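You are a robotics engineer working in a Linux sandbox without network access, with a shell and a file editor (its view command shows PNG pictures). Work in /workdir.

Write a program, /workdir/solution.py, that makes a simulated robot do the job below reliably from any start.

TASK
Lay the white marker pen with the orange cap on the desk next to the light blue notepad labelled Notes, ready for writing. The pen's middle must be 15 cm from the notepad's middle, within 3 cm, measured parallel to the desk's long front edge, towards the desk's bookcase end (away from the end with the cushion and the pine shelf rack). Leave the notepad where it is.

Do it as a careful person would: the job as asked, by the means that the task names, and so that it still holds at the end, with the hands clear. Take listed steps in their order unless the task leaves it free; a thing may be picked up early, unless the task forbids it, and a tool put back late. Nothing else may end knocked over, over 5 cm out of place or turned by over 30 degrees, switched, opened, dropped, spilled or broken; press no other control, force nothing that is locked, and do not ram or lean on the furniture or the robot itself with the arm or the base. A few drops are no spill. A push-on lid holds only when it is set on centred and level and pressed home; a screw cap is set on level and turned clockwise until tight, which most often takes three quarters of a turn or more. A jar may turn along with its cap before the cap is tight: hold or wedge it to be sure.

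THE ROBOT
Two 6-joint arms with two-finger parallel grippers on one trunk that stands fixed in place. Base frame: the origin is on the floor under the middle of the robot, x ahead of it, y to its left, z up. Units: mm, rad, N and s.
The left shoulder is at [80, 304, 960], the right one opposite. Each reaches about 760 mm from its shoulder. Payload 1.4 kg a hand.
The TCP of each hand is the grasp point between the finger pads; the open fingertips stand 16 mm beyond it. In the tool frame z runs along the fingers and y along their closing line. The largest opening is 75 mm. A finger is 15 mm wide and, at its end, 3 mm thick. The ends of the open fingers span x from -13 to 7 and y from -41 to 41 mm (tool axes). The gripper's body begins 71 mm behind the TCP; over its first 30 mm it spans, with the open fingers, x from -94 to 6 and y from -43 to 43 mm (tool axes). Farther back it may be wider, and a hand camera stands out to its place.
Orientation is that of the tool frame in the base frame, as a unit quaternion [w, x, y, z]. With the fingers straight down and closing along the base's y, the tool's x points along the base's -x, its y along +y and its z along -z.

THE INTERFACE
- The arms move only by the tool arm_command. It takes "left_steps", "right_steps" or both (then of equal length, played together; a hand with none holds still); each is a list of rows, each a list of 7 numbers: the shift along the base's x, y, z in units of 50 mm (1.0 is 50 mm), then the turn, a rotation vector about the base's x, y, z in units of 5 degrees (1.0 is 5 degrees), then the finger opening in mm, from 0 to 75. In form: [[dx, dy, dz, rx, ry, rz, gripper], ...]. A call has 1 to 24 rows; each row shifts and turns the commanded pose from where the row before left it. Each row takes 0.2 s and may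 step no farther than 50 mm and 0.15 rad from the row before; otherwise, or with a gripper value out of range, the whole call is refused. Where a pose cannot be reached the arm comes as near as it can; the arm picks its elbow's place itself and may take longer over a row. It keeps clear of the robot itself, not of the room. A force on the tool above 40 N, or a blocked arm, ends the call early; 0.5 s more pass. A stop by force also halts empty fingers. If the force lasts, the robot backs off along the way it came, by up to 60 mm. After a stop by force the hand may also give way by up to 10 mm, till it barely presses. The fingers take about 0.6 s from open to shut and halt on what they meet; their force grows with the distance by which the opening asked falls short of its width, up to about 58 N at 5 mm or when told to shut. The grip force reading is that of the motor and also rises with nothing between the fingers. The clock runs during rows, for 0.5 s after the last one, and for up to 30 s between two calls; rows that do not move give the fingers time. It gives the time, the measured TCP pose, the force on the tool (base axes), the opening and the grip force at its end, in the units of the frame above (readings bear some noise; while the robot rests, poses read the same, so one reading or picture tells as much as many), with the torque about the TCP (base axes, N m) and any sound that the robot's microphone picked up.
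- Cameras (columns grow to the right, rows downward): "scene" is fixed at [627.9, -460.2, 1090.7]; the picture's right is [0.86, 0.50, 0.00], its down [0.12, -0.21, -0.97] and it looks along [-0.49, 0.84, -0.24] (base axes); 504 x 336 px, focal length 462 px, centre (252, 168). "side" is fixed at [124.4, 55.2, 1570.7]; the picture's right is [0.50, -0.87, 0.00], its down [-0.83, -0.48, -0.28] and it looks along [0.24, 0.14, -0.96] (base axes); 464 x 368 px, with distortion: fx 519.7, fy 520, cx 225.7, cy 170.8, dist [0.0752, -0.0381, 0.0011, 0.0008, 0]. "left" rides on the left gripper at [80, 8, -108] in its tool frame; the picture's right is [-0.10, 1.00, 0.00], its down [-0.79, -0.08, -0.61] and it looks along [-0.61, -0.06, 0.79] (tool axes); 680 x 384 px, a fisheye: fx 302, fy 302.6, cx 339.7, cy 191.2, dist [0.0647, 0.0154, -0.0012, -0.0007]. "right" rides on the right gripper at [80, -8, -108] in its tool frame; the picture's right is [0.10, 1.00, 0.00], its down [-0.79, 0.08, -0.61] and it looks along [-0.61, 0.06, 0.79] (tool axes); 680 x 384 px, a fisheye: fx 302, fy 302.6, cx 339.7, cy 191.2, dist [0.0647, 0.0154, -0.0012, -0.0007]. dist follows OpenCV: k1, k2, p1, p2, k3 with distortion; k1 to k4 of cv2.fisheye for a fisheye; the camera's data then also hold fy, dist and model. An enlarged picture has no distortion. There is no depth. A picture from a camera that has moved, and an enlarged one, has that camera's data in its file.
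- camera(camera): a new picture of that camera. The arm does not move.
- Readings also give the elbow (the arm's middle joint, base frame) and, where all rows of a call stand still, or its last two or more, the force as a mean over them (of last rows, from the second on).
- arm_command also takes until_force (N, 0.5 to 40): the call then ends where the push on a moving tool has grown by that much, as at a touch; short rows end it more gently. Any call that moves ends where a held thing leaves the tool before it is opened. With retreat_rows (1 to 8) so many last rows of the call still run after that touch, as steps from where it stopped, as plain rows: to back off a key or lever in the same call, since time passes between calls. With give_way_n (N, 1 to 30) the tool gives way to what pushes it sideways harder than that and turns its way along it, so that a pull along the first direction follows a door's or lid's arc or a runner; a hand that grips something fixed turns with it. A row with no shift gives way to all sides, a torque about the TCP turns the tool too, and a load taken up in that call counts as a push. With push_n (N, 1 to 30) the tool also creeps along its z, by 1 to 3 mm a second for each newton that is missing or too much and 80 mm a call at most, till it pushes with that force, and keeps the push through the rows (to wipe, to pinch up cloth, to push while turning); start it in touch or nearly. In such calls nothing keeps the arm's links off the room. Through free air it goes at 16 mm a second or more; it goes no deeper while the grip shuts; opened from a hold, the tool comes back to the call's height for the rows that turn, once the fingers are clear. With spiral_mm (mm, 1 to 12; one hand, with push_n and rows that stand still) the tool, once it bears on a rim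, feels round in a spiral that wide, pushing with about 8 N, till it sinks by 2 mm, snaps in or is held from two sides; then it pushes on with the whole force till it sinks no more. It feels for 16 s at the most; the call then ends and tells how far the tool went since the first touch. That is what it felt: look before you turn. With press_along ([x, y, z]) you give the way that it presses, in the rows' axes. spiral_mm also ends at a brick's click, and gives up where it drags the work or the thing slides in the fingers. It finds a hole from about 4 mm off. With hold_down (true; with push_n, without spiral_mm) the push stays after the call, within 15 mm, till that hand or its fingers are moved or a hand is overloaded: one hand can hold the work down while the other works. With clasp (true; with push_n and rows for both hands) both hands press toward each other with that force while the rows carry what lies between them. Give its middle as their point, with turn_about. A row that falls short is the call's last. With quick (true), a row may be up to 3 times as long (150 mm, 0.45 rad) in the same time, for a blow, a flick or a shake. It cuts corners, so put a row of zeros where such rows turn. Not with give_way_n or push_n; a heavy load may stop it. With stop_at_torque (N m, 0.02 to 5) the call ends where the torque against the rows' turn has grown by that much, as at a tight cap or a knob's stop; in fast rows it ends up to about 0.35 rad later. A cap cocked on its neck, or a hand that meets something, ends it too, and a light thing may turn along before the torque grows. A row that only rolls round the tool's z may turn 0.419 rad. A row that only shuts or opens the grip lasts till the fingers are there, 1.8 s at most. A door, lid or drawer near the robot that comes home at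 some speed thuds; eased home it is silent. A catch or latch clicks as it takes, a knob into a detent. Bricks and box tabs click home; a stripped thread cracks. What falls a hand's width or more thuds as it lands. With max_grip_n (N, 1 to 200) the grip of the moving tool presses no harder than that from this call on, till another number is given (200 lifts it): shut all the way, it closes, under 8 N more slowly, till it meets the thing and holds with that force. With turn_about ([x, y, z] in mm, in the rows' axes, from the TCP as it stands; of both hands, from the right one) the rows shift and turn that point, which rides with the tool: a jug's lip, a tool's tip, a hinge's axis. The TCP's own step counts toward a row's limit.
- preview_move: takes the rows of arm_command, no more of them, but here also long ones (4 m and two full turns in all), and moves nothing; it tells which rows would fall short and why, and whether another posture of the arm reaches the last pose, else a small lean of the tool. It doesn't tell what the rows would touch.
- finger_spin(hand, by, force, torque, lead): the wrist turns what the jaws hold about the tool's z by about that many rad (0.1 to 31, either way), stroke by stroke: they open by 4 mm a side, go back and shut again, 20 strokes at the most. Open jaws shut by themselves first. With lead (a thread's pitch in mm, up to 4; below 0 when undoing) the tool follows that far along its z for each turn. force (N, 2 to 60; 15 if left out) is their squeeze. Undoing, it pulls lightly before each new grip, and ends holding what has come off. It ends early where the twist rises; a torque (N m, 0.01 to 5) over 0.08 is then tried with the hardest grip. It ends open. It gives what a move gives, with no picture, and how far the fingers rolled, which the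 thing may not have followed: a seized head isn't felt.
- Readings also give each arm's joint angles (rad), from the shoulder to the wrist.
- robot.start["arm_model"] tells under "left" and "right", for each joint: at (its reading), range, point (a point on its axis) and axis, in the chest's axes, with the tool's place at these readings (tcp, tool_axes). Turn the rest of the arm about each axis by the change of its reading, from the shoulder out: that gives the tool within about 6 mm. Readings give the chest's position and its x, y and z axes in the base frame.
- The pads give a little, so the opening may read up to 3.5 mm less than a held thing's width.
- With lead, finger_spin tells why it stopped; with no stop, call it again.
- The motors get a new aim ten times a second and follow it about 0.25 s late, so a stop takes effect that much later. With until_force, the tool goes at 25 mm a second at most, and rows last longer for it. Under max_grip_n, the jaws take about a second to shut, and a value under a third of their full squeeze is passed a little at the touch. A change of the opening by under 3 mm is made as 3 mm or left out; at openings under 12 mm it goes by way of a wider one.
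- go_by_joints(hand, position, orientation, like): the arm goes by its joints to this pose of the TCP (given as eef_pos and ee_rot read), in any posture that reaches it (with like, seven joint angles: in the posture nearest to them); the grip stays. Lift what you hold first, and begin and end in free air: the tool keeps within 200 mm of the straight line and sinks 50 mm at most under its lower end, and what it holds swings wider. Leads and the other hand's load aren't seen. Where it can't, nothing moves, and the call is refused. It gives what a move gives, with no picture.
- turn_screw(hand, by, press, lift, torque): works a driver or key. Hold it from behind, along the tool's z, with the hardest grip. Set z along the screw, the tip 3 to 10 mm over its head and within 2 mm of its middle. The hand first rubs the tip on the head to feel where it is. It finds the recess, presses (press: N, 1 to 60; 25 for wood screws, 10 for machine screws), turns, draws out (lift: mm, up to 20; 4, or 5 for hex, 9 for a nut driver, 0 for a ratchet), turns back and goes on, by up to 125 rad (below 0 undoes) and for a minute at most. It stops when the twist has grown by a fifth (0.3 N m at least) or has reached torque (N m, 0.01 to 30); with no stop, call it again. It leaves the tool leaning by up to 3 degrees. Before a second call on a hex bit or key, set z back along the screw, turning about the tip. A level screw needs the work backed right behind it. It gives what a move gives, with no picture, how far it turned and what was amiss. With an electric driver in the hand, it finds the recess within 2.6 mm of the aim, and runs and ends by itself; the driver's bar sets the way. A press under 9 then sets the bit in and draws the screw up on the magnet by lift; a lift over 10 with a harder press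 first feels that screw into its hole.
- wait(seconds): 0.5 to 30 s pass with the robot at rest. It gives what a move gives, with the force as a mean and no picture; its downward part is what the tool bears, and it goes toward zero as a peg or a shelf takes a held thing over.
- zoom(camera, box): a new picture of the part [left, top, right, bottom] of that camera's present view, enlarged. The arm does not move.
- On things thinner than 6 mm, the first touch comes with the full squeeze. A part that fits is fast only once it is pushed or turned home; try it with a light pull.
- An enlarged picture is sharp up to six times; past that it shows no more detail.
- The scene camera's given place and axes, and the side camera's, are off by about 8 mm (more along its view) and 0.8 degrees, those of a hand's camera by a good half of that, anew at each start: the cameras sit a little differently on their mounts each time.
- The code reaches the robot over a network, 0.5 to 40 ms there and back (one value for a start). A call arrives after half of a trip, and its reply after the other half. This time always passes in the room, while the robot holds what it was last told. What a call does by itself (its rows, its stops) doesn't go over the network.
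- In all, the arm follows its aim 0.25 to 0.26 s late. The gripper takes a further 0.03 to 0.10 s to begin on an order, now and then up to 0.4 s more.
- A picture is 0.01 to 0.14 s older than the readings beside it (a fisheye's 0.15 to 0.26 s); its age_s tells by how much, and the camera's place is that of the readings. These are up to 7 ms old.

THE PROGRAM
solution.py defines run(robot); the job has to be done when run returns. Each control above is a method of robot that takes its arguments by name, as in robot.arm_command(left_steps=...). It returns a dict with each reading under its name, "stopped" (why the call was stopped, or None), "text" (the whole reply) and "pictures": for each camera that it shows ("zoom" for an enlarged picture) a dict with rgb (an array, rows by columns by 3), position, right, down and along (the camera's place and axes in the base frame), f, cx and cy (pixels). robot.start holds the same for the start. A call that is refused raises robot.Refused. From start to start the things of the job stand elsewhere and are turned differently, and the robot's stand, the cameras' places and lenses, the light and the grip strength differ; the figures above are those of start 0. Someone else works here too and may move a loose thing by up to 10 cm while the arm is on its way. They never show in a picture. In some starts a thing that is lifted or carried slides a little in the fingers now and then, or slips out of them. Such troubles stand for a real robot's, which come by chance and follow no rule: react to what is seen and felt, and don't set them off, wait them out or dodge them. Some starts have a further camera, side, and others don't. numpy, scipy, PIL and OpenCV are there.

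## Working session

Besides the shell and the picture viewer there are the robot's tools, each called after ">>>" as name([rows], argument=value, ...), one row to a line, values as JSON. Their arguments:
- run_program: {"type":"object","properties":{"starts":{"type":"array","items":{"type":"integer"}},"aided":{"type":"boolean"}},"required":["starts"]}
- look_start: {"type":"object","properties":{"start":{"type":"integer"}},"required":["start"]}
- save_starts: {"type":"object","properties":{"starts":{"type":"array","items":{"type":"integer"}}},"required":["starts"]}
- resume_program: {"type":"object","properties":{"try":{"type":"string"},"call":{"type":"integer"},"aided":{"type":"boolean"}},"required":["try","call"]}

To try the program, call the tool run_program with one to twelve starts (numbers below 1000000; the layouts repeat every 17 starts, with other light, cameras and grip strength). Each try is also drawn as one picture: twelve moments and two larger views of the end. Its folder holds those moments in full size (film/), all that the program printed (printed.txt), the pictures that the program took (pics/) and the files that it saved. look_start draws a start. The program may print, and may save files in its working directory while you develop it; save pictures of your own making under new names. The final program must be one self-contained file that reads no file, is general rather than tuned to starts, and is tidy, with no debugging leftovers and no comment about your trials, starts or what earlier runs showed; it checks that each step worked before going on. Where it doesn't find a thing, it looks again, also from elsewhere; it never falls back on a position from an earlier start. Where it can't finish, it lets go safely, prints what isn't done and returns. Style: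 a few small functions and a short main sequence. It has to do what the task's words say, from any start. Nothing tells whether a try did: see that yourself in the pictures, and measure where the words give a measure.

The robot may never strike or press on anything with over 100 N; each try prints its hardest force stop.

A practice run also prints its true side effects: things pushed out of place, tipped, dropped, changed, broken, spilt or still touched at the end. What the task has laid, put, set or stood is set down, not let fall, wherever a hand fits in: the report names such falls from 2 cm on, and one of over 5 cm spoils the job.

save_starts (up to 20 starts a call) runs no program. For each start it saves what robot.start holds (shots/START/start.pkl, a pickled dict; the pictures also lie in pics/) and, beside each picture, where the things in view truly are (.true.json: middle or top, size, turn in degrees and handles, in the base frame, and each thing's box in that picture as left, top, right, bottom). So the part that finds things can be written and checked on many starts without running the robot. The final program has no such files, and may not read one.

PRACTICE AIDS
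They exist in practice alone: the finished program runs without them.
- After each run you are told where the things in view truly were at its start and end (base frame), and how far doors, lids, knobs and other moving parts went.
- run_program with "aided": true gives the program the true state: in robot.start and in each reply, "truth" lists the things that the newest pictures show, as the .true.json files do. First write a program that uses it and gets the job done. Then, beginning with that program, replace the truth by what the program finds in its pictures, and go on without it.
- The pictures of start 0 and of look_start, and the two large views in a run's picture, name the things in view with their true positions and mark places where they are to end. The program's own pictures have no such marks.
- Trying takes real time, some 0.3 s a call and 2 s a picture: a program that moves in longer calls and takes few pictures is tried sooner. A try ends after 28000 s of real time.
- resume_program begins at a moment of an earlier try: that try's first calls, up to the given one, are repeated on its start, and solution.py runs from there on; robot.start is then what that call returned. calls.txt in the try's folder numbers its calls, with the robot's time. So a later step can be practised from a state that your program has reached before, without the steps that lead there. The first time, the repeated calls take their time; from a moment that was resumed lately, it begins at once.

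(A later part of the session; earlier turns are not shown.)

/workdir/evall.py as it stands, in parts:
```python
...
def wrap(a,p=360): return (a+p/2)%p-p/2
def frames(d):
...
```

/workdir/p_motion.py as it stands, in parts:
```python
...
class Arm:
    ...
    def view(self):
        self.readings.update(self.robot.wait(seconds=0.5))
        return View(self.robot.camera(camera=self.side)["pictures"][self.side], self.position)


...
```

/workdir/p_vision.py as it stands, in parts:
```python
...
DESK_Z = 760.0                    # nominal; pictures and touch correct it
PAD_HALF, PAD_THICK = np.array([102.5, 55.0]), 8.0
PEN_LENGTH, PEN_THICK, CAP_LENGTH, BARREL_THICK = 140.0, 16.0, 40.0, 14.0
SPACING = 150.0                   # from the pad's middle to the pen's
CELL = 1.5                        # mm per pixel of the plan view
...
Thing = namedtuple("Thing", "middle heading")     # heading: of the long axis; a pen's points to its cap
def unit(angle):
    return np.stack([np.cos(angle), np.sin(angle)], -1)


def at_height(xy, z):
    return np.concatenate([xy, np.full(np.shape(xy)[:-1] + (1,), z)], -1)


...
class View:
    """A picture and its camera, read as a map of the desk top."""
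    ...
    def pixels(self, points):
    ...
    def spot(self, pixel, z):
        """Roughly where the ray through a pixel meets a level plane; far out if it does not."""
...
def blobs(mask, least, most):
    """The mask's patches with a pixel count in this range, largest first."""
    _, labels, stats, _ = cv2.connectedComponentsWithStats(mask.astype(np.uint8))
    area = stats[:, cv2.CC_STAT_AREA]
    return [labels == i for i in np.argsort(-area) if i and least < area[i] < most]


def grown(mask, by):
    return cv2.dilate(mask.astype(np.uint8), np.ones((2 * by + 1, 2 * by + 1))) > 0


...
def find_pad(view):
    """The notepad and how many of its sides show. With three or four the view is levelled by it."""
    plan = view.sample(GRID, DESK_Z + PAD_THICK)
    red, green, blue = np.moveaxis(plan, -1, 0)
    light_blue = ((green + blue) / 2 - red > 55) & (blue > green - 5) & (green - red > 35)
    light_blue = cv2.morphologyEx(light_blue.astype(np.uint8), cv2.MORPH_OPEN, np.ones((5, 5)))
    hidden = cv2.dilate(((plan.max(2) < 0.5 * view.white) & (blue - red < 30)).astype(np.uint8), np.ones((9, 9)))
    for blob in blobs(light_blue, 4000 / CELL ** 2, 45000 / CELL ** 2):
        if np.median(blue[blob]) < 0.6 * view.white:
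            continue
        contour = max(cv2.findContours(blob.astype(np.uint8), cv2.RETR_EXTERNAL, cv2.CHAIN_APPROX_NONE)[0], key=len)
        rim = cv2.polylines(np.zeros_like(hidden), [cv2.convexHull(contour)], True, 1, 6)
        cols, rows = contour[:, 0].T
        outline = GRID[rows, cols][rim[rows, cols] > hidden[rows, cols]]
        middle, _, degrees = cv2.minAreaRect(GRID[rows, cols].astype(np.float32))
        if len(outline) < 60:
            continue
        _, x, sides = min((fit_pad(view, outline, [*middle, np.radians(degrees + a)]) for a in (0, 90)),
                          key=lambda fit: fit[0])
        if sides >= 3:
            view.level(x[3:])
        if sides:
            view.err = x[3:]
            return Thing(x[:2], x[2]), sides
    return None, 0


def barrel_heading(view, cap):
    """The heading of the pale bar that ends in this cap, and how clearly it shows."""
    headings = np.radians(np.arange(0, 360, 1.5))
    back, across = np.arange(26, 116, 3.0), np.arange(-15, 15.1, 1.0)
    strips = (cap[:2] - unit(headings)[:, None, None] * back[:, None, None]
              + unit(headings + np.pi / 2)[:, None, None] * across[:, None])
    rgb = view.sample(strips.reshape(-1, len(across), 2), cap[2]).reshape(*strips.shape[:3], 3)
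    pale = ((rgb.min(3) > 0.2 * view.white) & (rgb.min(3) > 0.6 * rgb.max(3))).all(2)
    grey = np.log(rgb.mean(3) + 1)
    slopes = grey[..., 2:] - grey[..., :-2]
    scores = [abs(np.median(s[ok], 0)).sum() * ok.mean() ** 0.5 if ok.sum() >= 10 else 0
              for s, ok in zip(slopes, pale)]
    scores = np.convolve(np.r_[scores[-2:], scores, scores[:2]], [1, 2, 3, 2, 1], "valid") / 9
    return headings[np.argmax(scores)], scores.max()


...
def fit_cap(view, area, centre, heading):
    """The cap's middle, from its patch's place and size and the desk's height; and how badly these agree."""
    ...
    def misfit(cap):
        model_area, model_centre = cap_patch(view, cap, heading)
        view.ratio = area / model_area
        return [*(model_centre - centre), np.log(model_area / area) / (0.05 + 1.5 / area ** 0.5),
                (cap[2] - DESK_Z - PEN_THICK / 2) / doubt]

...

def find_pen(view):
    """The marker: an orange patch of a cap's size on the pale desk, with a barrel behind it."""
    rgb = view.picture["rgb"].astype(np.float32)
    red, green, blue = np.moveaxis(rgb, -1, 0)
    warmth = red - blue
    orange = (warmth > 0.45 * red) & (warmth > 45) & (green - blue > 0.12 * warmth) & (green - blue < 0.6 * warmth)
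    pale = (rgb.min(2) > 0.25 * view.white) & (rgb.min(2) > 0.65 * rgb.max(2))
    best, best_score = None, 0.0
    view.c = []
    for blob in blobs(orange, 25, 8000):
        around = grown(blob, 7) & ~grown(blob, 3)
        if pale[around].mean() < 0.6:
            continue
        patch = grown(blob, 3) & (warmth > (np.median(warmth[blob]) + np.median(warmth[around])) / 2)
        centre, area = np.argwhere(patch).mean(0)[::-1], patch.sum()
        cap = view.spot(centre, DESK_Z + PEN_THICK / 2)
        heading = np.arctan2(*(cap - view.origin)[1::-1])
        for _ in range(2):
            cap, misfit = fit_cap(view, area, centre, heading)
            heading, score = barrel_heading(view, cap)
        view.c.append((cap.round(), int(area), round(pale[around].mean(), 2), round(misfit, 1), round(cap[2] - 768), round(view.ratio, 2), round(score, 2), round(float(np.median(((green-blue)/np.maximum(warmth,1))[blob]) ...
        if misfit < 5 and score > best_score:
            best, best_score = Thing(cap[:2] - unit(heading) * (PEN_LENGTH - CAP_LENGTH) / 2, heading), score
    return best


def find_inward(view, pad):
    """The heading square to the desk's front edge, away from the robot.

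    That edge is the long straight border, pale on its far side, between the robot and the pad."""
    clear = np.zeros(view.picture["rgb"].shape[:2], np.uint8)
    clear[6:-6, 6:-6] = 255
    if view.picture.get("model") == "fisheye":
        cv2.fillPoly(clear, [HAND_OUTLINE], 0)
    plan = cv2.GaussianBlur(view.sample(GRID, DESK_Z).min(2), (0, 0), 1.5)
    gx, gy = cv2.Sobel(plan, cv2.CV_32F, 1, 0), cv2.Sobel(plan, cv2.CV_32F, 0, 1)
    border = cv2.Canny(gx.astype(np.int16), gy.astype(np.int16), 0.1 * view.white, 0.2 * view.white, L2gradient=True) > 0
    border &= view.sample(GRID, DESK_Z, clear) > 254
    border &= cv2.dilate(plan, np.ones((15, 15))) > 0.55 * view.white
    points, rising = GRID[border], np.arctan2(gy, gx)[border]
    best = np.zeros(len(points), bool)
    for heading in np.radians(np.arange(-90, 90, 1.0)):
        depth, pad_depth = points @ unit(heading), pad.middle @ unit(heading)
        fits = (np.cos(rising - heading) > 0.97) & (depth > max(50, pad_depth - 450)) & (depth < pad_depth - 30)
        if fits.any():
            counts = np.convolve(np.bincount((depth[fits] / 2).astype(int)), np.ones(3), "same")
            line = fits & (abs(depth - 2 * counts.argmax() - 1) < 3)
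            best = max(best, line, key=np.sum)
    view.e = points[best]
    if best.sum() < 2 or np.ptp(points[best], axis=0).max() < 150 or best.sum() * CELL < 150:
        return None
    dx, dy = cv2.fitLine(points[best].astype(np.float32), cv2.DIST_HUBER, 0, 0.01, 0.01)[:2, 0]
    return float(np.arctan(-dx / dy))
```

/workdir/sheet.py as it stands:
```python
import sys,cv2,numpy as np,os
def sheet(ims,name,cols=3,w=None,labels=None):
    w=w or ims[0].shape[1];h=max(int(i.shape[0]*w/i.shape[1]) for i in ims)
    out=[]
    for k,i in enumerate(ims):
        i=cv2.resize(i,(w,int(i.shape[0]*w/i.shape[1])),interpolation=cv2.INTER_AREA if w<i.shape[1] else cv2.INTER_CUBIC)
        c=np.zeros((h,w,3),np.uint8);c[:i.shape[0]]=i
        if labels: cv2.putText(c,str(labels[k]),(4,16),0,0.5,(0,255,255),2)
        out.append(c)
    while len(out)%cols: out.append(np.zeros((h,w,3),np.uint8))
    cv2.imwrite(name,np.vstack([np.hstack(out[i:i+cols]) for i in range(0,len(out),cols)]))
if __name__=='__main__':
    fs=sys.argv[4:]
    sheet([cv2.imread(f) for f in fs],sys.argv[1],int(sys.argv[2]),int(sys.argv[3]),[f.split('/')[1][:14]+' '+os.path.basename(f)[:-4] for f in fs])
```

>>> save_starts(starts=[17,18,19,20,21,22,23,24,25,26,27,28,29,30,31,32,33])

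```text
shots/17: start.pkl, pics/000_scene.true.json, pics/000_right.true.json, pics/000_left.true.json, pics/000_side.true.json
shots/18: start.pkl, pics/000_scene.true.json, pics/000_right.true.json, pics/000_left.true.json, pics/000_side.true.json
shots/19: start.pkl, pics/000_scene.true.json, pics/000_right.true.json, pics/000_left.true.json, pics/000_side.true.json
shots/20: start.pkl, pics/000_scene.true.json, pics/000_right.true.json, pics/000_left.true.json, pics/000_side.true.json
shots/21: start.pkl, pics/000_scene.true.json, pics/000_right.true.json, pics/000_left.true.json, pics/000_side.true.json
shots/22: start.pkl, pics/000_scene.true.json, pics/000_right.true.json, pics/000_left.true.json, pics/000_side.true.json
shots/23: start.pkl, pics/000_scene.true.json, pics/000_right.true.json, pics/000_left.true.json, pics/000_side.true.json
shots/24: start.pkl, pics/000_scene.true.json, pics/000_right.true.json, pics/000_left.true.json, pics/000_side.true.json
shots/25: start.pkl, pics/000_scene.true.json, pics/000_right.true.json, pics/000_left.true.json, pics/000_side.true.json
shots/26: start.pkl, pics/000_scene.true.json, pics/000_right.true.json, pics/000_left.true.json, pics/000_side.true.json
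shots/27: start.pkl, pics/000_scene.true.json, pics/000_right.true.json, pics/000_left.true.json, pics/000_side.true.json
shots/28: start.pkl, pics/000_scene.true.json, pics/000_right.true.json, pics/000_left.true.json, pics/000_side.true.json
shots/29: start.pkl, pics/000_scene.true.json, pics/000_right.true.json, pics/000_left.true.json, pics/000_side.true.json
shots/30: start.pkl, pics/000_scene.true.json, pics/000_right.true.json, pics/000_left.true.json, pics/000_side.true.json
shots/31: start.pkl, pics/000_scene.true.json, pics/000_right.true.json, pics/000_left.true.json, pics/000_side.true.json
shots/32: start.pkl, pics/000_scene.true.json, pics/000_right.true.json, pics/000_left.true.json, pics/000_side.true.json
shots/33: start.pkl, pics/000_scene.true.json, pics/000_right.true.json, pics/000_left.true.json, pics/000_side.true.json
```

```bash
cd /workdir && cat > cands.py <<'E'
import json,glob,os
from evall import *
def allviews():
    for d in sorted(glob.glob('shots/*'),key=lambda s:int(s[6:])):
        st=pickle.load(open(d+'/start.pkl','rb'));T={}
        for f in glob.glob(d+'/pics/*.true.json'):
            for t in json.load(open(f))['things']: T[t['name']]=t
        for c,p in st['pictures'].items():
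            yield d[6:]+' '+c,View(p,np.array(st[c+'_eef_pos']) if c in('left','right') else None),T
    for d in sorted(glob.glob('runs/*/log.pkl')):
        for i,tag,c,v,T,rd in frames(d[:-8]):
            if 'carried' not in tag: yield f'{d[5:-8]} {i} {tag[-8:]}',v,T
if __name__=='__main__':
  rows=[]
  for name,v,T in allviews():
    if 'marker' not in T: continue
    m=np.array(T['marker']['centre']);h=np.radians(T['marker']['yaw']+90)
    p=v.pixels(m+np.r_[unit(h)*50,0]);find_pen(v)
    for c in v.c:
        ok=np.linalg.norm(v.pixels(c[0])-p)<35
        rows.append((ok,name,c))
  pickle.dump(rows,open('/tmp/rows.pkl','wb'))
  for ok in (1,0):
    print('TRUE' if ok else 'FALSE')
    for o,n,c in rows:
        if o==ok and (ok or c[3]<5): print(f'{n:28}',*c)
E
python cands.py > /tmp/c.txt; grep -c . /tmp/c.txt; awk '/FALSE/{f=1} !f' /tmp/c.txt | grep -v start | cut -c1-110 | tr -s ' '
```

```text
0Traceback (most recent call last):
  File "/workdir/cands.py", line 15, in <module>
    for name,v,T in allviews():
                    ~~~~~~~~^^
  File "/workdir/cands.py", line 11, in allviews
    for i,tag,c,v,T,rd in frames(d[:-8]):
                          ~~~~~~^^^^^^^^
  File "/workdir/evall.py", line 7, in frames
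    for _,_,_,r in log:
        ^^^^^^^
ValueError: not enough values to unpack (expected 4, got 3)
```

```bash
cd /workdir && ls shots | wc -l && grep -n "def cap_patch" p_vision.py && python - <<'E'
import pickle,glob
for d in sorted(glob.glob('runs/*/log.pkl')):
    st,log=pickle.load(open(d,'rb'));print(d,len(log),len(log[0]) if log else None)
E
sed -i "s#for d in sorted(glob.glob('runs/\*/log.pkl')):#for d in sorted(glob.glob('runs/*/log.pkl')):\n        if len(pickle.load(open(d,'rb'))[1][0])!=4: continue#" cands.py && python cands.py > /tmp/c.txt; grep -c . /tmp/c.txt; awk '/FALSE/{f=1} !f' /tmp/c.txt | grep -v start | cut -c1-110 | tr -s ' '
```

```text
34
152:def cap_patch(view, cap, heading):
runs/003_start0/log.pkl 49 3
runs/004_start5/log.pkl 45 4
runs/004_start7/log.pkl 126 4
runs/005_start7/log.pkl 65 4
runs/006_start1/log.pkl 53 4
runs/006_start10/log.pkl 53 4
runs/006_start3/log.pkl 44 4
runs/006_start4/log.pkl 42 4
runs/006_start7/log.pkl 49 4
runs/006_start8/log.pkl 9 4
523
TRUE
0 scene [372. 239. 755.] 231 1.0 0.6 -13 0.95 0.86 0.34 0.71
0 right [379. 216. 756.] 259 1.0 1.0 -12 0.9 1.71 0.36 0.73
0 left [386. 203. 764.] 721 1.0 0.3 -4 0.98 1.97 0.35 0.76
0 side [395. 215. 759.] 215 1.0 0.6 -9 0.92 1.91 0.34 0.69
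1 scene [589. -45. 750.] 236 0.63 0.8 -18 0.94 1.31 0.34 0.69
1 right [603. 8. 738.] 132 0.98 2.6 -30 0.68 2.08 0.29 0.51
1 left [543. 0. 786.] 263 0.75 1.3 18 1.14 0.71 0.33 0.59
1 side [582. -13. 759.] 225 1.0 0.6 -9 0.93 2.28 0.34 0.52
2 scene [582. 61. 755.] 425 1.0 0.7 -13 0.94 0.92 0.36 0.72
2 left [605. 51. 766.] 289 1.0 0.1 -2 0.99 0.98 0.28 0.62
2 side [585. 74. 759.] 228 1.0 0.6 -9 0.92 2.22 0.33 0.76
3 scene [677. 60. 761.] 402 1.0 0.3 -7 0.97 1.18 0.34 0.76
3 right [734. 27. 756.] 105 1.0 0.8 -12 0.88 1.77 0.28 0.58
3 left [708. 33. 766.] 187 1.0 0.1 -2 0.99 1.33 0.3 0.67
3 side [688. 47. 757.] 176 1.0 0.7 -11 0.9 1.76 0.25 0.57
4 scene [433. 165. 755.] 265 1.0 0.6 -13 0.94 1.24 0.37 0.75
4 right [452. 183. 763.] 258 1.0 0.4 -5 0.96 1.52 0.36 0.72
4 left [467. 147. 767.] 581 1.0 0.0 -1 1.0 1.54 0.34 0.59
4 side [462. 165. 755.] 118 0.8 1.0 -13 0.84 1.57 0.36 0.71
5 scene [361. 225. 762.] 234 1.0 0.3 -6 0.97 1.0 0.37 0.72
5 right [395. 231. 764.] 273 1.0 0.3 -4 0.97 1.38 0.36 0.72
5 left [393. 202. 759.] 397 0.96 0.8 -9 0.93 1.51 0.35 0.6
6 scene [315. 199. 752.] 119 1.0 0.6 -16 0.93 0.67 0.36 0.73
6 right [396. 184. 750.] 287 1.0 1.5 -18 0.85 1.47 0.36 0.73
6 left [364. 199. 756.] 538 1.0 1.2 -12 0.9 2.16 0.34 0.72
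6 side [378. 186. 737.] 206 0.9 2.4 -31 0.71 2.09 0.36 0.7
7 scene [681. 30. 745.] 161 1.0 0.9 -23 0.9 1.31 0.35 0.69
7 right [721. 3. 756.] 104 1.0 0.8 -12 0.88 1.74 0.34 0.62
7 left [747. -3. 769.] 141 1.0 0.1 1 1.01 1.33 0.33 0.61
7 side [709. 31. 758.] 223 1.0 0.6 -10 0.92 1.46 0.36 0.58
8 scene [316. 329. 754.] 244 1.0 0.6 -14 0.94 0.84 0.33 0.75
8 right [375. 320. 760.] 228 0.86 0.6 -8 0.94 1.9 0.37 0.82
8 left [370. 312. 757.] 601 0.95 1.0 -11 0.92 2.0 0.36 0.83
8 side [365. 319. 760.] 142 1.0 0.6 -8 0.9 1.82 0.35 0.73
9 scene [320. 213. 750.] 357 1.0 1.0 -18 0.91 1.25 0.34 0.8
9 right [361. 212. 763.] 349 1.0 0.4 -5 0.96 2.34 0.36 0.79
9 left [357. 197. 759.] 358 1.0 0.8 -9 0.92 1.71 0.36 0.77
9 side [347. 205. 758.] 256 1.0 0.7 -10 0.92 2.45 0.3 0.63
10 scene [452. 54. 756.] 370 1.0 0.7 -12 0.93 1.19 0.35 0.72
10 right [453. 91. 773.] 393 1.0 0.3 5 1.03 1.3 0.33 0.73
10 left [468. 52. 762.] 344 1.0 0.5 -6 0.95 1.22 0.3 0.57
10 side [466. 65. 757.] 228 1.0 0.7 -11 0.91 1.63 0.36 0.7
11 scene [502. 250. 787.] 262 1.0 0.8 19 1.07 0.82 0.37 0.77
11 left [500. 258. 762.] 299 1.0 0.5 -6 0.95 2.2 0.33 0.64
12 scene [563. 41. 759.] 470 1.0 0.5 -9 0.96 1.16 0.34 0.72
12 left [610. -4. 759.] 182 1.0 0.6 -9 0.93 0.51 0.34 0.6
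12 side [581. 37. 759.] 200 1.0 0.6 -9 0.92 1.41 0.31 0.61
13 scene [450. 70. 754.] 368 1.0 0.7 -14 0.94 0.95 0.34 0.77
13 left [498. 35. 714.] 80 0.99 7.1 -54 0.25 3.01 0.33 0.64
13 side [466. 91. 759.] 218 1.0 0.6 -9 0.92 1.7 0.32 0.71
14 scene [479. 70. 759.] 293 1.0 0.4 -9 0.96 1.35 0.39 0.74
14 right [534. 95. 744.] 113 1.0 2.1 -24 0.71 2.68 0.35 0.6
14 left [500. 48. 761.] 300 1.0 0.6 -7 0.94 0.85 0.39 0.67
14 side [501. 43. 758.] 201 1.0 0.6 -10 0.92 1.77 0.37 0.63
15 scene [639. 30. 760.] 414 1.0 0.4 -8 0.97 0.99 0.36 0.68
15 left [636. 33. 748.] 216 1.0 1.4 -20 0.85 1.98 0.29 0.59
15 side [664. -11. 758.] 101 1.0 0.6 -10 0.89 1.29 0.28 0.52
16 scene [523. 172. 764.] 449 1.0 0.2 -4 0.98 1.34 0.36 0.74
16 right [566. 197. 746.] 136 1.0 1.8 -22 0.78 2.32 0.36 0.71
16 left [519. 156. 760.] 392 1.0 0.7 -8 0.94 1.21 0.33 0.63
16 side [530. 174. 759.] 206 1.0 0.6 -9 0.92 1.8 0.34 0.65
17 scene [367. 217. 756.] 373 1.0 0.6 -12 0.95 0.93 0.37 0.8
17 right [370. 225. 764.] 304 1.0 0.4 -4 0.97 2.38 0.34 0.76
17 left [389. 185. 746.] 368 0.92 2.1 -22 0.81 2.02 0.39 0.59
17 side [395. 215. 758.] 217 0.94 0.7 -10 0.91 2.14 0.32 0.64
18 scene [554. -25. 753.] 429 1.0 0.8 -15 0.94 1.11 0.35 0.74
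18 left [550. -2. 786.] 266 0.9 1.3 18 1.14 0.3 0.35 0.65
18 side [585. -12. 756.] 187 1.0 0.8 -12 0.9 1.26 0.29 0.59
19 scene [563. 80. 756.] 395 1.0 0.7 -12 0.95 1.27 0.38 0.75
19 left [616. 52. 775.] 298 1.0 0.5 7 1.05 1.2 0.35 0.64
19 side [581. 81. 760.] 251 1.0 0.6 -8 0.93 1.92 0.36 0.67
20 scene [668. 52. 751.] 471 1.0 0.9 -17 0.93 1.25 0.37 0.74
20 left [665. 38. 789.] 260 1.0 1.3 21 1.12 0.45 0.33 0.66
20 side [693. 48. 759.] 183 1.0 0.6 -9 0.92 1.41 0.31 0.53
21 scene [402. 179. 744.] 185 1.0 1.1 -24 0.89 0.74 0.34 0.76
21 right [454. 178. 761.] 229 1.0 0.4 -7 0.95 1.5 0.37 0.75
21 left [443. 159. 762.] 283 1.0 0.4 -6 0.96 1.2 0.37 0.78
21 side [461. 166. 765.] 89 1.0 0.2 -3 0.96 1.78 0.36 0.73
22 scene [374. 258. 749.] 205 1.0 0.8 -19 0.93 0.54 0.32 0.72
22 right [392. 227. 763.] 324 1.0 0.4 -5 0.96 2.09 0.35 0.74
22 left [383. 211. 759.] 536 0.99 0.8 -9 0.93 2.18 0.32 0.73
22 side [382. 216. 761.] 196 1.0 0.5 -7 0.93 2.59 0.34 0.77
23 scene [387. 183. 753.] 360 1.0 0.8 -15 0.94 1.5 0.35 0.7
23 right [399. 182. 758.] 255 1.0 0.9 -10 0.91 1.95 0.35 0.71
23 left [379. 202. 757.] 637 1.0 1.0 -11 0.92 2.38 0.31 0.59
23 side [383. 188. 762.] 197 0.97 0.4 -6 0.95 2.19 0.34 0.7
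24 scene [674. 48. 760.] 463 1.0 0.4 -8 0.97 1.52 0.35 0.78
24 right [731. 1. 750.] 110 1.0 1.3 -18 0.82 1.07 0.31 0.65
24 left [748. -4. 759.] 184 1.0 0.5 -9 0.94 1.12 0.31 0.71
24 side [719. 29. 757.] 153 1.0 0.7 -11 0.9 1.35 0.31 0.67
25 scene [305. 343. 756.] 245 1.0 0.5 -12 0.96 0.71 0.35 0.77
25 right [376. 326. 763.] 254 0.92 0.3 -5 0.96 2.13 0.34 0.73
25 left [378. 308. 758.] 685 1.0 0.9 -10 0.93 2.12 0.32 0.75
25 side [369. 318. 756.] 228 1.0 0.7 -12 0.91 1.67 0.35 0.78
26 scene [356. 234. 769.] 139 1.0 0.0 1 1.0 0.98 0.36 0.73
26 right [354. 214. 765.] 368 1.0 0.2 -3 0.98 2.28 0.35 0.77
26 left [361. 197. 754.] 373 1.0 1.3 -14 0.88 1.69 0.34 0.67
26 side [350. 197. 758.] 215 1.0 0.7 -10 0.91 1.95 0.34 0.69
27 scene [434. 53. 761.] 380 1.0 0.4 -7 0.98 1.11 0.38 0.72
27 right [454. 92. 775.] 394 1.0 0.5 7 1.04 1.34 0.36 0.73
27 left [491. 17. 724.] 186 0.62 4.7 -44 0.53 1.34 0.33 0.67
27 side [461. 59. 761.] 184 1.0 0.5 -7 0.93 1.48 0.34 0.67
28 scene [466. 306. 758.] 312 1.0 0.4 -10 0.97 1.01 0.36 0.77
28 left [496. 254. 764.] 515 1.0 0.4 -4 0.97 1.59 0.32 0.64
29 scene [580. 24. 764.] 461 1.0 0.2 -4 0.98 1.68 0.35 0.79
29 side [577. 37. 764.] 244 1.0 0.3 -4 0.97 1.64 0.33 0.67
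30 scene [457. 94. 758.] 320 1.0 0.5 -10 0.95 1.63 0.34 0.78
30 left [463. 82. 763.] 310 1.0 0.4 -5 0.96 1.58 0.38 0.67
30 side [479. 86. 757.] 190 1.0 0.8 -11 0.89 2.3 0.35 0.65
31 scene [486. 64. 763.] 310 1.0 0.2 -5 0.98 1.38 0.36 0.71
31 left [539. 39. 732.] 276 0.69 3.4 -36 0.69 1.0 0.34 0.63
31 side [507. 53. 758.] 201 1.0 0.7 -10 0.91 1.56 0.34 0.64
32 scene [640. 10. 756.] 491 1.0 0.6 -12 0.95 1.1 0.36 0.75
32 left [655. 53. 741.] 120 1.0 2.2 -27 0.71 1.97 0.23 0.48
32 side [655. -4. 758.] 198 1.0 0.7 -10 0.91 1.6 0.32 0.6
33 scene [506. 181. 756.] 374 1.0 0.6 -12 0.96 0.89 0.33 0.71
33 left [526. 160. 763.] 446 1.0 0.4 -5 0.97 1.1 0.34 0.68
33 side [527. 165. 757.] 207 0.93 0.8 -11 0.9 2.19 0.33 0.71
```

```bash
cd /workdir && python - <<'E'
import pickle,numpy as np
rows=pickle.load(open('/tmp/rows.pkl','rb'))
np.set_printoptions(suppress=True,precision=2,legacy='1.25')
def cost(c):
    _,area,pale,mis,dz,ratio,score,hue,sat=c
    return mis**2+((hue-0.34)/0.04)**2+((1-pale)/0.15)**2+(max(0,0.7-score)/0.2)**2
T=[(round(cost(c),1),n,c) for o,n,c in rows if o];F=[(round(cost(c),1),n,c) for o,n,c in rows if not o]
print(len(T),len(F));print('worst true')
for k,n,c in sorted(T,key=lambda x:-x[0])[:16]: print(k,n,*c)
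print('best false')
for k,n,c in sorted(F,key=lambda x:x[0])[:22]: print(k,n,*c)
E
```

```text
194 379
worst true
50.5 13 left [498.  35. 714.] 80 0.99 7.1 -54 0.25 3.01 0.33 0.64
28.6 27 left [491.  17. 724.] 186 0.62 4.7 -44 0.53 1.34 0.33 0.67
17.4 004_start7 53 shut [773.  66. 733.] 200 0.62 3.3 -35 0.76 2.15 0.33 0.58
15.8 31 left [539.  39. 732.] 276 0.69 3.4 -36 0.69 1.0 0.34 0.63
15.7 006_start1 3 park [610. -63. 724.] 107 0.67 3.3 -44 0.58 1.56 0.34 0.65
13.5 004_start7 114 lifted [764.  60. 737.] 240 0.67 2.9 -31 0.81 2.32 0.32 0.61
12.4 32 left [655.  53. 741.] 120 1.0 2.2 -27 0.71 1.97 0.23 0.48
9.7 004_start7 82 shut [749.  50. 744.] 289 0.67 2.2 -24 0.87 2.27 0.33 0.64
8.7 004_start5 26 lifted [403. 251. 782.] 488 0.6 1.0 14 1.04 1.31 0.37 0.8
8.3 1 right [603.   8. 738.] 132 0.98 2.6 -30 0.68 2.08 0.29 0.51
8.3 006_start7 25 bottom [720.  32. 756.] 221 0.63 1.1 -12 0.97 0.86 0.3 0.58
6.7 1 scene [589. -45. 750.] 236 0.63 0.8 -18 0.94 1.31 0.34 0.69
6.5 6 side [378. 186. 737.] 206 0.9 2.4 -31 0.71 2.09 0.36 0.7
6.3 17 left [389. 185. 746.] 368 0.92 2.1 -22 0.81 2.02 0.39 0.59
6.2 18 left [550.  -2. 786.] 266 0.9 1.3 18 1.14 0.3 0.35 0.65
6.0 004_start7 122 opened [730.  29. 747.] 122 0.72 1.6 -21 0.85 0.94 0.34 0.68
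best false
0.5 006_start10 23 hover [507. 144. 774.] 649 1.0 0.5 6 1.03 1.74 0.32 0.72
0.9 006_start10 28 low [502. 139. 778.] 723 1.0 0.8 10 1.03 1.71 0.32 0.73
1.1 006_start10 33 bottom [502. 139. 779.] 627 1.0 0.9 11 1.02 1.55 0.32 0.72
6.6 005_start7 63 run_code [939. 224. 795.] 255 0.74 0.8 27 1.06 0.42 0.38 0.73
7.1 24 right [847. -25. 786.] 180 0.93 0.8 18 1.09 2.03 0.44 0.52
7.8 18 left [781.  48. 826.] 190 0.84 2.5 58 1.27 0.63 0.36 0.47
8.8 006_start10 51 overview [283. 233. 794.] 288 0.92 1.5 26 1.15 1.41 0.44 0.61
9.1 006_start10 20 overview [282. 239. 789.] 275 0.95 1.2 21 1.12 1.59 0.45 0.59
9.8 005_start7 44 run_code [1003.  108.  841.] 254 0.74 2.2 73 1.15 0.44 0.36 0.71
9.9 7 scene [1002.  109.  840.] 253 0.76 2.2 72 1.15 0.42 0.37 0.71
10.9 21 side [492. 451. 738.] 58 0.85 2.2 -30 0.59 1.27 0.25 0.66
11.0 005_start7 56 run_code [1009.   97.  845.] 259 0.74 2.3 77 1.16 0.44 0.38 0.74
11.4 005_start7 49 run_code [1004.  107.  841.] 255 0.74 2.2 73 1.15 0.42 0.39 0.73
11.9 8 right [585. 577. 739.] 81 0.99 1.7 -29 0.76 1.54 0.22 0.71
12.5 9 right [582. 526. 745.] 102 1.0 1.4 -23 0.81 1.2 0.21 0.68
12.5 29 right [569. 628. 738.] 78 1.0 1.4 -30 0.8 1.37 0.21 0.65
13.3 26 right [570. 526. 750.] 112 1.0 1.0 -18 0.87 1.51 0.2 0.68
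13.5 17 right [476. 606. 735.] 99 0.86 1.9 -33 0.74 1.45 0.22 0.68
13.6 13 right [554. 651. 745.] 85 0.94 1.1 -23 0.85 1.47 0.2 0.71
13.6 22 right [558. 567. 738.] 97 0.95 1.7 -30 0.77 1.36 0.21 0.63
13.8 10 right [268. 164. 798.] 474 0.82 1.8 30 1.13 0.45 0.45 0.59
14.0 32 scene [ 160. -677.  881.] 102 0.95 2.0 113 1.15 0.26 0.25 0.6
```

```bash
cd /workdir && python - <<'E'
s=open('p_vision.py').read()
a=s.index('def find_pen');b=s.index('def find_inward')
s=s[:a]+'''def find_pen(view, expected=None):
    """The marker: a patch of the cap's hue and size on the pale desk, with a barrel behind it.

    Right where the pen is expected, a poorer match will do."""
    rgb = view.picture["rgb"].astype(np.float32)
    red, green, blue = np.moveaxis(rgb, -1, 0)
    warmth = red - blue
    hue = (green - blue) / np.maximum(warmth, 1)
    orange = (warmth > 0.45 * red) & (warmth > 45) & (hue > 0.12) & (hue < 0.6)
    pale = (rgb.min(2) > 0.25 * view.white) & (rgb.min(2) > 0.65 * rgb.max(2))
    best, least_doubt = None, 6.0
    for blob in blobs(orange, 25, 8000):
        around = grown(blob, 7) & ~grown(blob, 3)
        doubt = ((np.median(hue[blob]) - CAP_HUE) / 0.04) ** 2 + ((1 - pale[around].mean()) / 0.15) ** 2
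        if doubt > 3 * least_doubt:
            continue
        patch = grown(blob, 3) & (warmth > (np.median(warmth[blob]) + np.median(warmth[around])) / 2)
        centre = np.argwhere(patch).mean(0)[::-1]
        heading = bearing(view.spot(centre, DESK_Z) - view.origin)
        for _ in range(2):
            cap, misfit = fit_cap(view, patch.sum(), centre, heading)
            heading, contrast = barrel_heading(view, cap)
        pen = Thing(cap[:2] - unit(heading) * CAP_OFFSET, heading)
        doubt += misfit ** 2 + (max(0, 0.7 - contrast) / 0.2) ** 2
        if expected and distance(pen, expected) < 35:
            doubt /= 3
        if doubt < least_doubt:
            best, least_doubt = pen, doubt
    return best


'''+s[b:]
s=s.replace('''PEN_LENGTH, PEN_THICK, CAP_LENGTH, BARREL_THICK = 140.0, 16.0, 40.0, 14.0
''','''PEN_THICK, BARREL_THICK = 16.0, 14.0
CAP_LENGTH, CAP_OFFSET = 40.0, 50.0       # the offset is from the pen's middle to the cap's
CAP_HUE = 0.34                    # 0 is red, 1 is yellow
''')
s=s.replace('''def at_height(xy, z):''','''def bearing(vector):
    return np.arctan2(vector[1], vector[0])


def distance(a, b):
    return np.linalg.norm(a.middle - b.middle)


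def at_height(xy, z):''')
s=s.replace("        view.ratio = area / model_area\n","").replace("            view.err = x[3:]\n","").replace("    view.e = points[best]\n","")
open('p_vision.py','w').write(s)
E
cat > evalv.py <<'E'
from cands import *
import time
np.set_printoptions(suppress=True,precision=0,linewidth=220,legacy='1.25')
out={}
for name,v,T in allviews():
    if 'start' in name: break
    s,c=name.split()
    yaw=0 if int(s)%17==10 else 45
    pt=np.array(T['jotter']['centre'][:2]) if 'jotter' in T else np.zeros(2)
    pad,n=find_pad(v);pen=find_pen(v);inw=find_inward(v,pad) if pad else None
    o=f' |{c[:2]}'
    if pad: o+=f' P{n}{pad.middle-pt}'+(f'{np.degrees(inw)-yaw:.0f}' if inw is not None else '')
    if pen: o+=f" m{np.linalg.norm(pen.middle-T['marker']['centre'][:2]):.0f}/{wrap(np.degrees(pen.heading)-yaw):.0f}"
    out[s]=out.get(s,'')+o
for s,o in out.items(): print(s,' '.join(o.split()))
E
python evalv.py
```

```text
0 |sc m25/4 |ri P4[569. -26.] m9/2 |le P4[564. -33.]-3 m9/-3 |si P2[559. -31.]-0 m10/0
1 |sc P4[ 27. -39.]-3 |ri P4[15. 5.]3 |le m75/-58 |si P3[ 1. -5.]-0 m4/-2
2 |sc P2[ 12. -14.]0 m15/3 |ri P4[17. -6.]-1 |le P3[-2. -8.] m8/-2 |si P1[-2. 3.]1 m6/0
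3 |sc m14/0 |ri m50/-3 |le m20/-9 |si P4[ 742. -186.]0 m22/0
4 |sc P2[ 732. -304.]-2 m25/0 |ri m18/4 |le P3[ 726. -330.]-4 m10/-6 |si P3[ 741. -269.]-1 m36/-2
5 |sc m19/3 |ri P4[ 23. -14.]-1 m14/-2 |le m12/-6 |si P3[ 20. 109.]-0
6 |sc P4[631. -61.]2 m53/9 |ri P3[672. -83.]-2 m15/-2 |le P3[ 639. -108.]-6 m12/-9 |si P2[666. -93.]-0
7 |sc P4[ 674. -177.]4 m76/0 |ri P1[ 722. -191.]-4 m27/-2 |le m38/-8 |si P4[ 713. -170.]0 m17/-2
8 |sc m53/4 |ri P2[680. 34.] m10/2 |le P3[686. -3.]-1 m3/-2 |si P4[663. 14.]1 m16/2
9 |sc m26/0 |ri P4[ 11. -18.] m13/-4 |le P3[ 4. -21.]-1 m74/90 |si P3[ 12. -21.]-0 m17/-2
10 |sc P4[ 14. -13.]1 m13/0 |ri P4[ 7. 20.]4 m19/8 |le P4[13. -8.]1 m5/0 |si m6/0
11 |sc m22/3 |ri P1[-176. 107.]-4 |le P3[-18. -30.]-4 m8/-6 |si P2[ 10. -14.]-0
12 |sc P2[1. 5.]-0 m14/2 |ri P4[ 9. -2.]-1 |le m45/-6 |si m7/0
13 |sc m25/3 |ri P4[676. -96.]-5 |le |si P4[678. -84.]-91 m11/0
14 |sc m23/2 |ri P4[ 718. -156.]-0 |le m8/3 |si P3[ 698. -135.]-0 m28/-2
15 |sc m33/4 |ri |le m42/0 |si P3[ 699. -271.]0 m6/0
16 |sc P1[-0. -3.]-0 m4/2 |ri P4[ 7. -5.]-4 |le P2[ -3. -14.]-0 m11/-2 |si m9/0
17 |sc m15/3 |ri P3[3. 1.] m18/2 |le P3[-10. -10.]-1 |si P3[ 15. -18.]0 m16/-2
18 |sc P3[-3. -8.]0 m9/3 |ri P4[4. 7.]2 |le |si P3[25. 4.]0 m20/-2
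19 |sc P2[ 651. -231.]0 m27/2 |ri P3[ 674. -230.]-1 |le m30/-3 |si P3[ 631. -219.]0 m33/0
20 |sc P2[ 750. -231.]-0 m17/2 |ri P3[ 740. -180.]-2 |le m34/-27 |si P4[ 727. -164.]-1 m8/-3
21 |sc m58/2 |ri m13/4 |le m20/-8 |si P3[ 783. -242.]-1 m65/0
22 |sc m42/6 |ri P3[ 667. -104.] m10/-2 |le P3[ 647. -125.]-3 m7/-4 |si P3[635. -95.]-0 m18/-2
23 |sc P3[672. -82.]-1 m2/-2 |ri P4[674. -89.] m16/-3 |le P3[642. -91.]-6 m6/-8 |si P4[650. -50.]-2 m15/0
24 |sc P4[ 679. -177.]3 m48/4 |ri P1[ 717. -229.]-0 m32/-2 |le m40/-8 |si P4[ 733. -214.]1 m23/-2
25 |sc m71/3 |ri P3[687. 29.] m3/2 |le P3[682. 4.]-1 m7/-2 |si m7/0
26 |sc P4[12. 14.]-0 m14/2 |ri P4[ 6. -14.] m7/-3 |le P3[ 13. -15.]-2 m9/-3 |si m7/-2
27 |sc P3[ -9. -24.]-2 m3/-2 |ri P4[ 7. 20.]4 m20/8 |le P4[ 5. -22.]1 |si P2[-2. -6.]0 m5/-2
28 |sc m46/3 |ri P2[571. -91.] |le P3[ 562. -116.]-5 m13/-8 |si P3[580. -77.]0
29 |sc P2[ -2. -15.]0 m12/3 |ri P4[13. -1.]-4 |le P3[-13. -22.]-3 |si P4[-11. 5.]-0 m14/0
30 |sc m16/2 |ri P4[ 6. -24.] |le m78/118 |si P3[-2. 3.]-0 m4/2
31 |sc m13/3 |ri P4[ 725. -164.]-3 |le |si P3[ 722. -154.]-0 m1/0
32 |sc P2[-3. 7.]0 m20/2 |ri |le |si P3[-43. 0.]0 m44/0
33 |sc m20/4 |ri P4[582. -55.] |le P3[582. -62.]0 m5/0 |si P3[588. -93.]-0 m44/0
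```

```bash
cd /workdir && python sheet.py view/a.png 2 760 shots/{9,1,30,20}/pics/000_left.png
```

```text
(no output)
```

View /workdir/view/a.png

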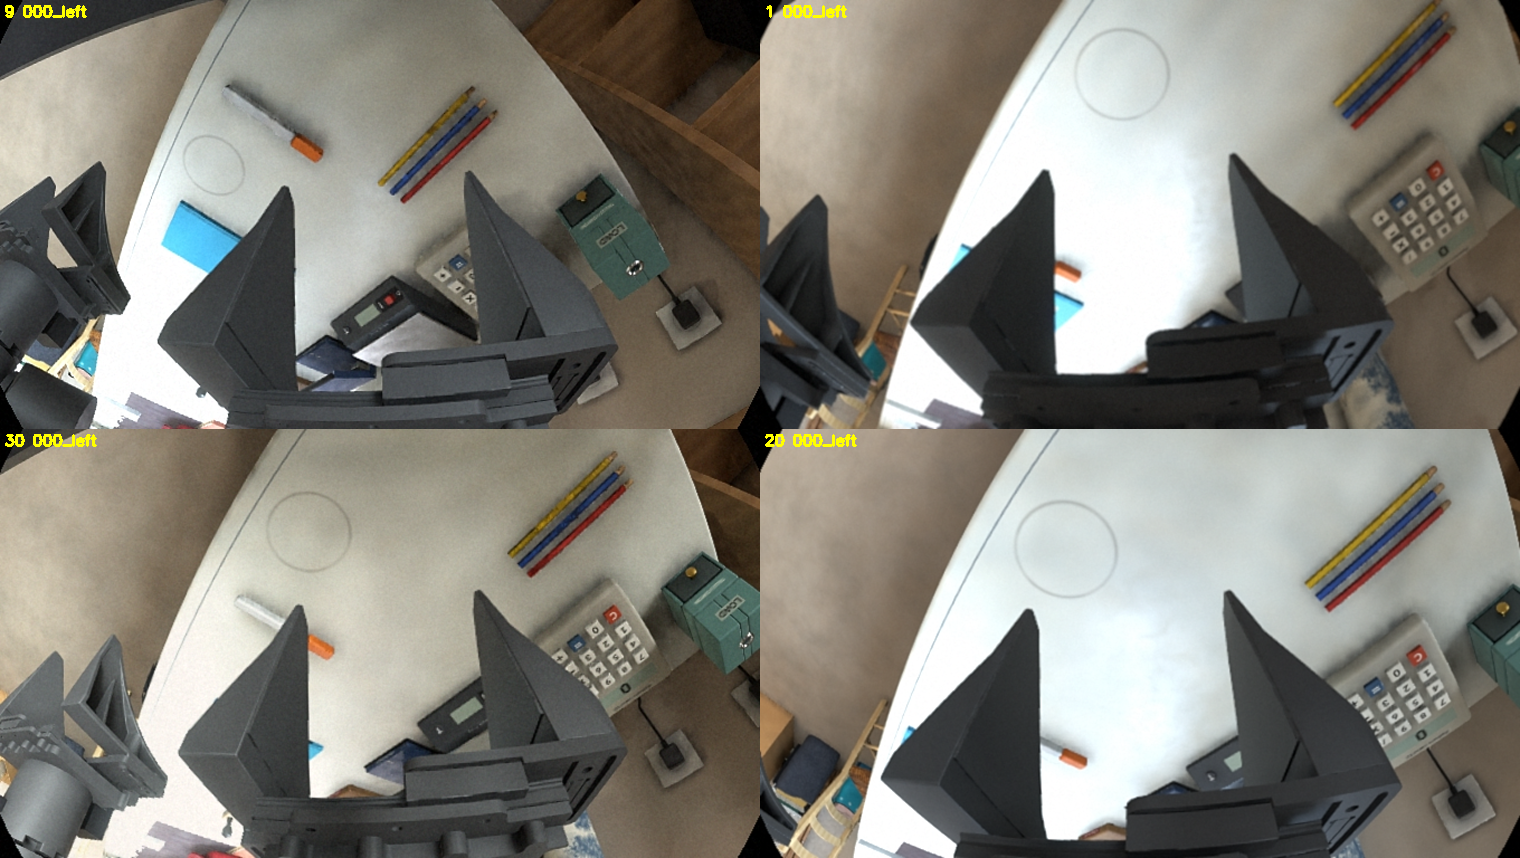

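```bash
cd /workdir && python - <<'E'
s=open('p_vision.py').read()
s=s.replace('def barrel_heading(view, cap):','def barrel_heading(view, cap, desk_level):')
s=s.replace('(rgb.min(3) > 0.2 * view.white)','(rgb.min(3) > 0.45 * desk_level)')
s=s.replace('barrel_heading(view, cap)\n','barrel_heading(view, cap, np.median(rgb.min(2)[around]))\n')
s=s.replace('if ok.sum() >= 10 else 0','if ok.sum() >= 12 else 0')
s=s.replace('(max(0, 0.7 - contrast) / 0.2)','(max(0, 0.8 - contrast) / 0.12)')
open('p_vision.py','w').write(s)
E
cat > evalp.py <<'E'
from cands import *
n=0;errs=[]
for name,v,T in allviews():
    if 'marker' not in T: continue
    m=np.array(T['marker']['centre']);h=np.radians(T['marker']['yaw']+90)
    close=any(x in name for x in('hover','low','bottom'))
    if 'overview' in name: find_pad(v)
    pen=find_pen(v,Thing(m[:2],h) if close else None)
    if pen is None:
        if close or 'overview' in name: print('MISS',name)
        continue
    n+=1;d=np.linalg.norm(pen.middle-m[:2]);a=wrap(np.degrees(pen.heading-h))
    if abs(a)>9 or d>60: print('BAD',name,round(d),round(a))
print(n)
E
python evalp.py
```

```text
BAD 6 scene 67 8
BAD 9 side 17 -18
BAD 10 right 17 10
BAD 25 scene 72 2
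BAD 006_start10 5 park 14 14
MISS 006_start10 16 low
BAD 006_start10 20 overview 19 10
BAD 006_start10 51 overview 8 12
179
```

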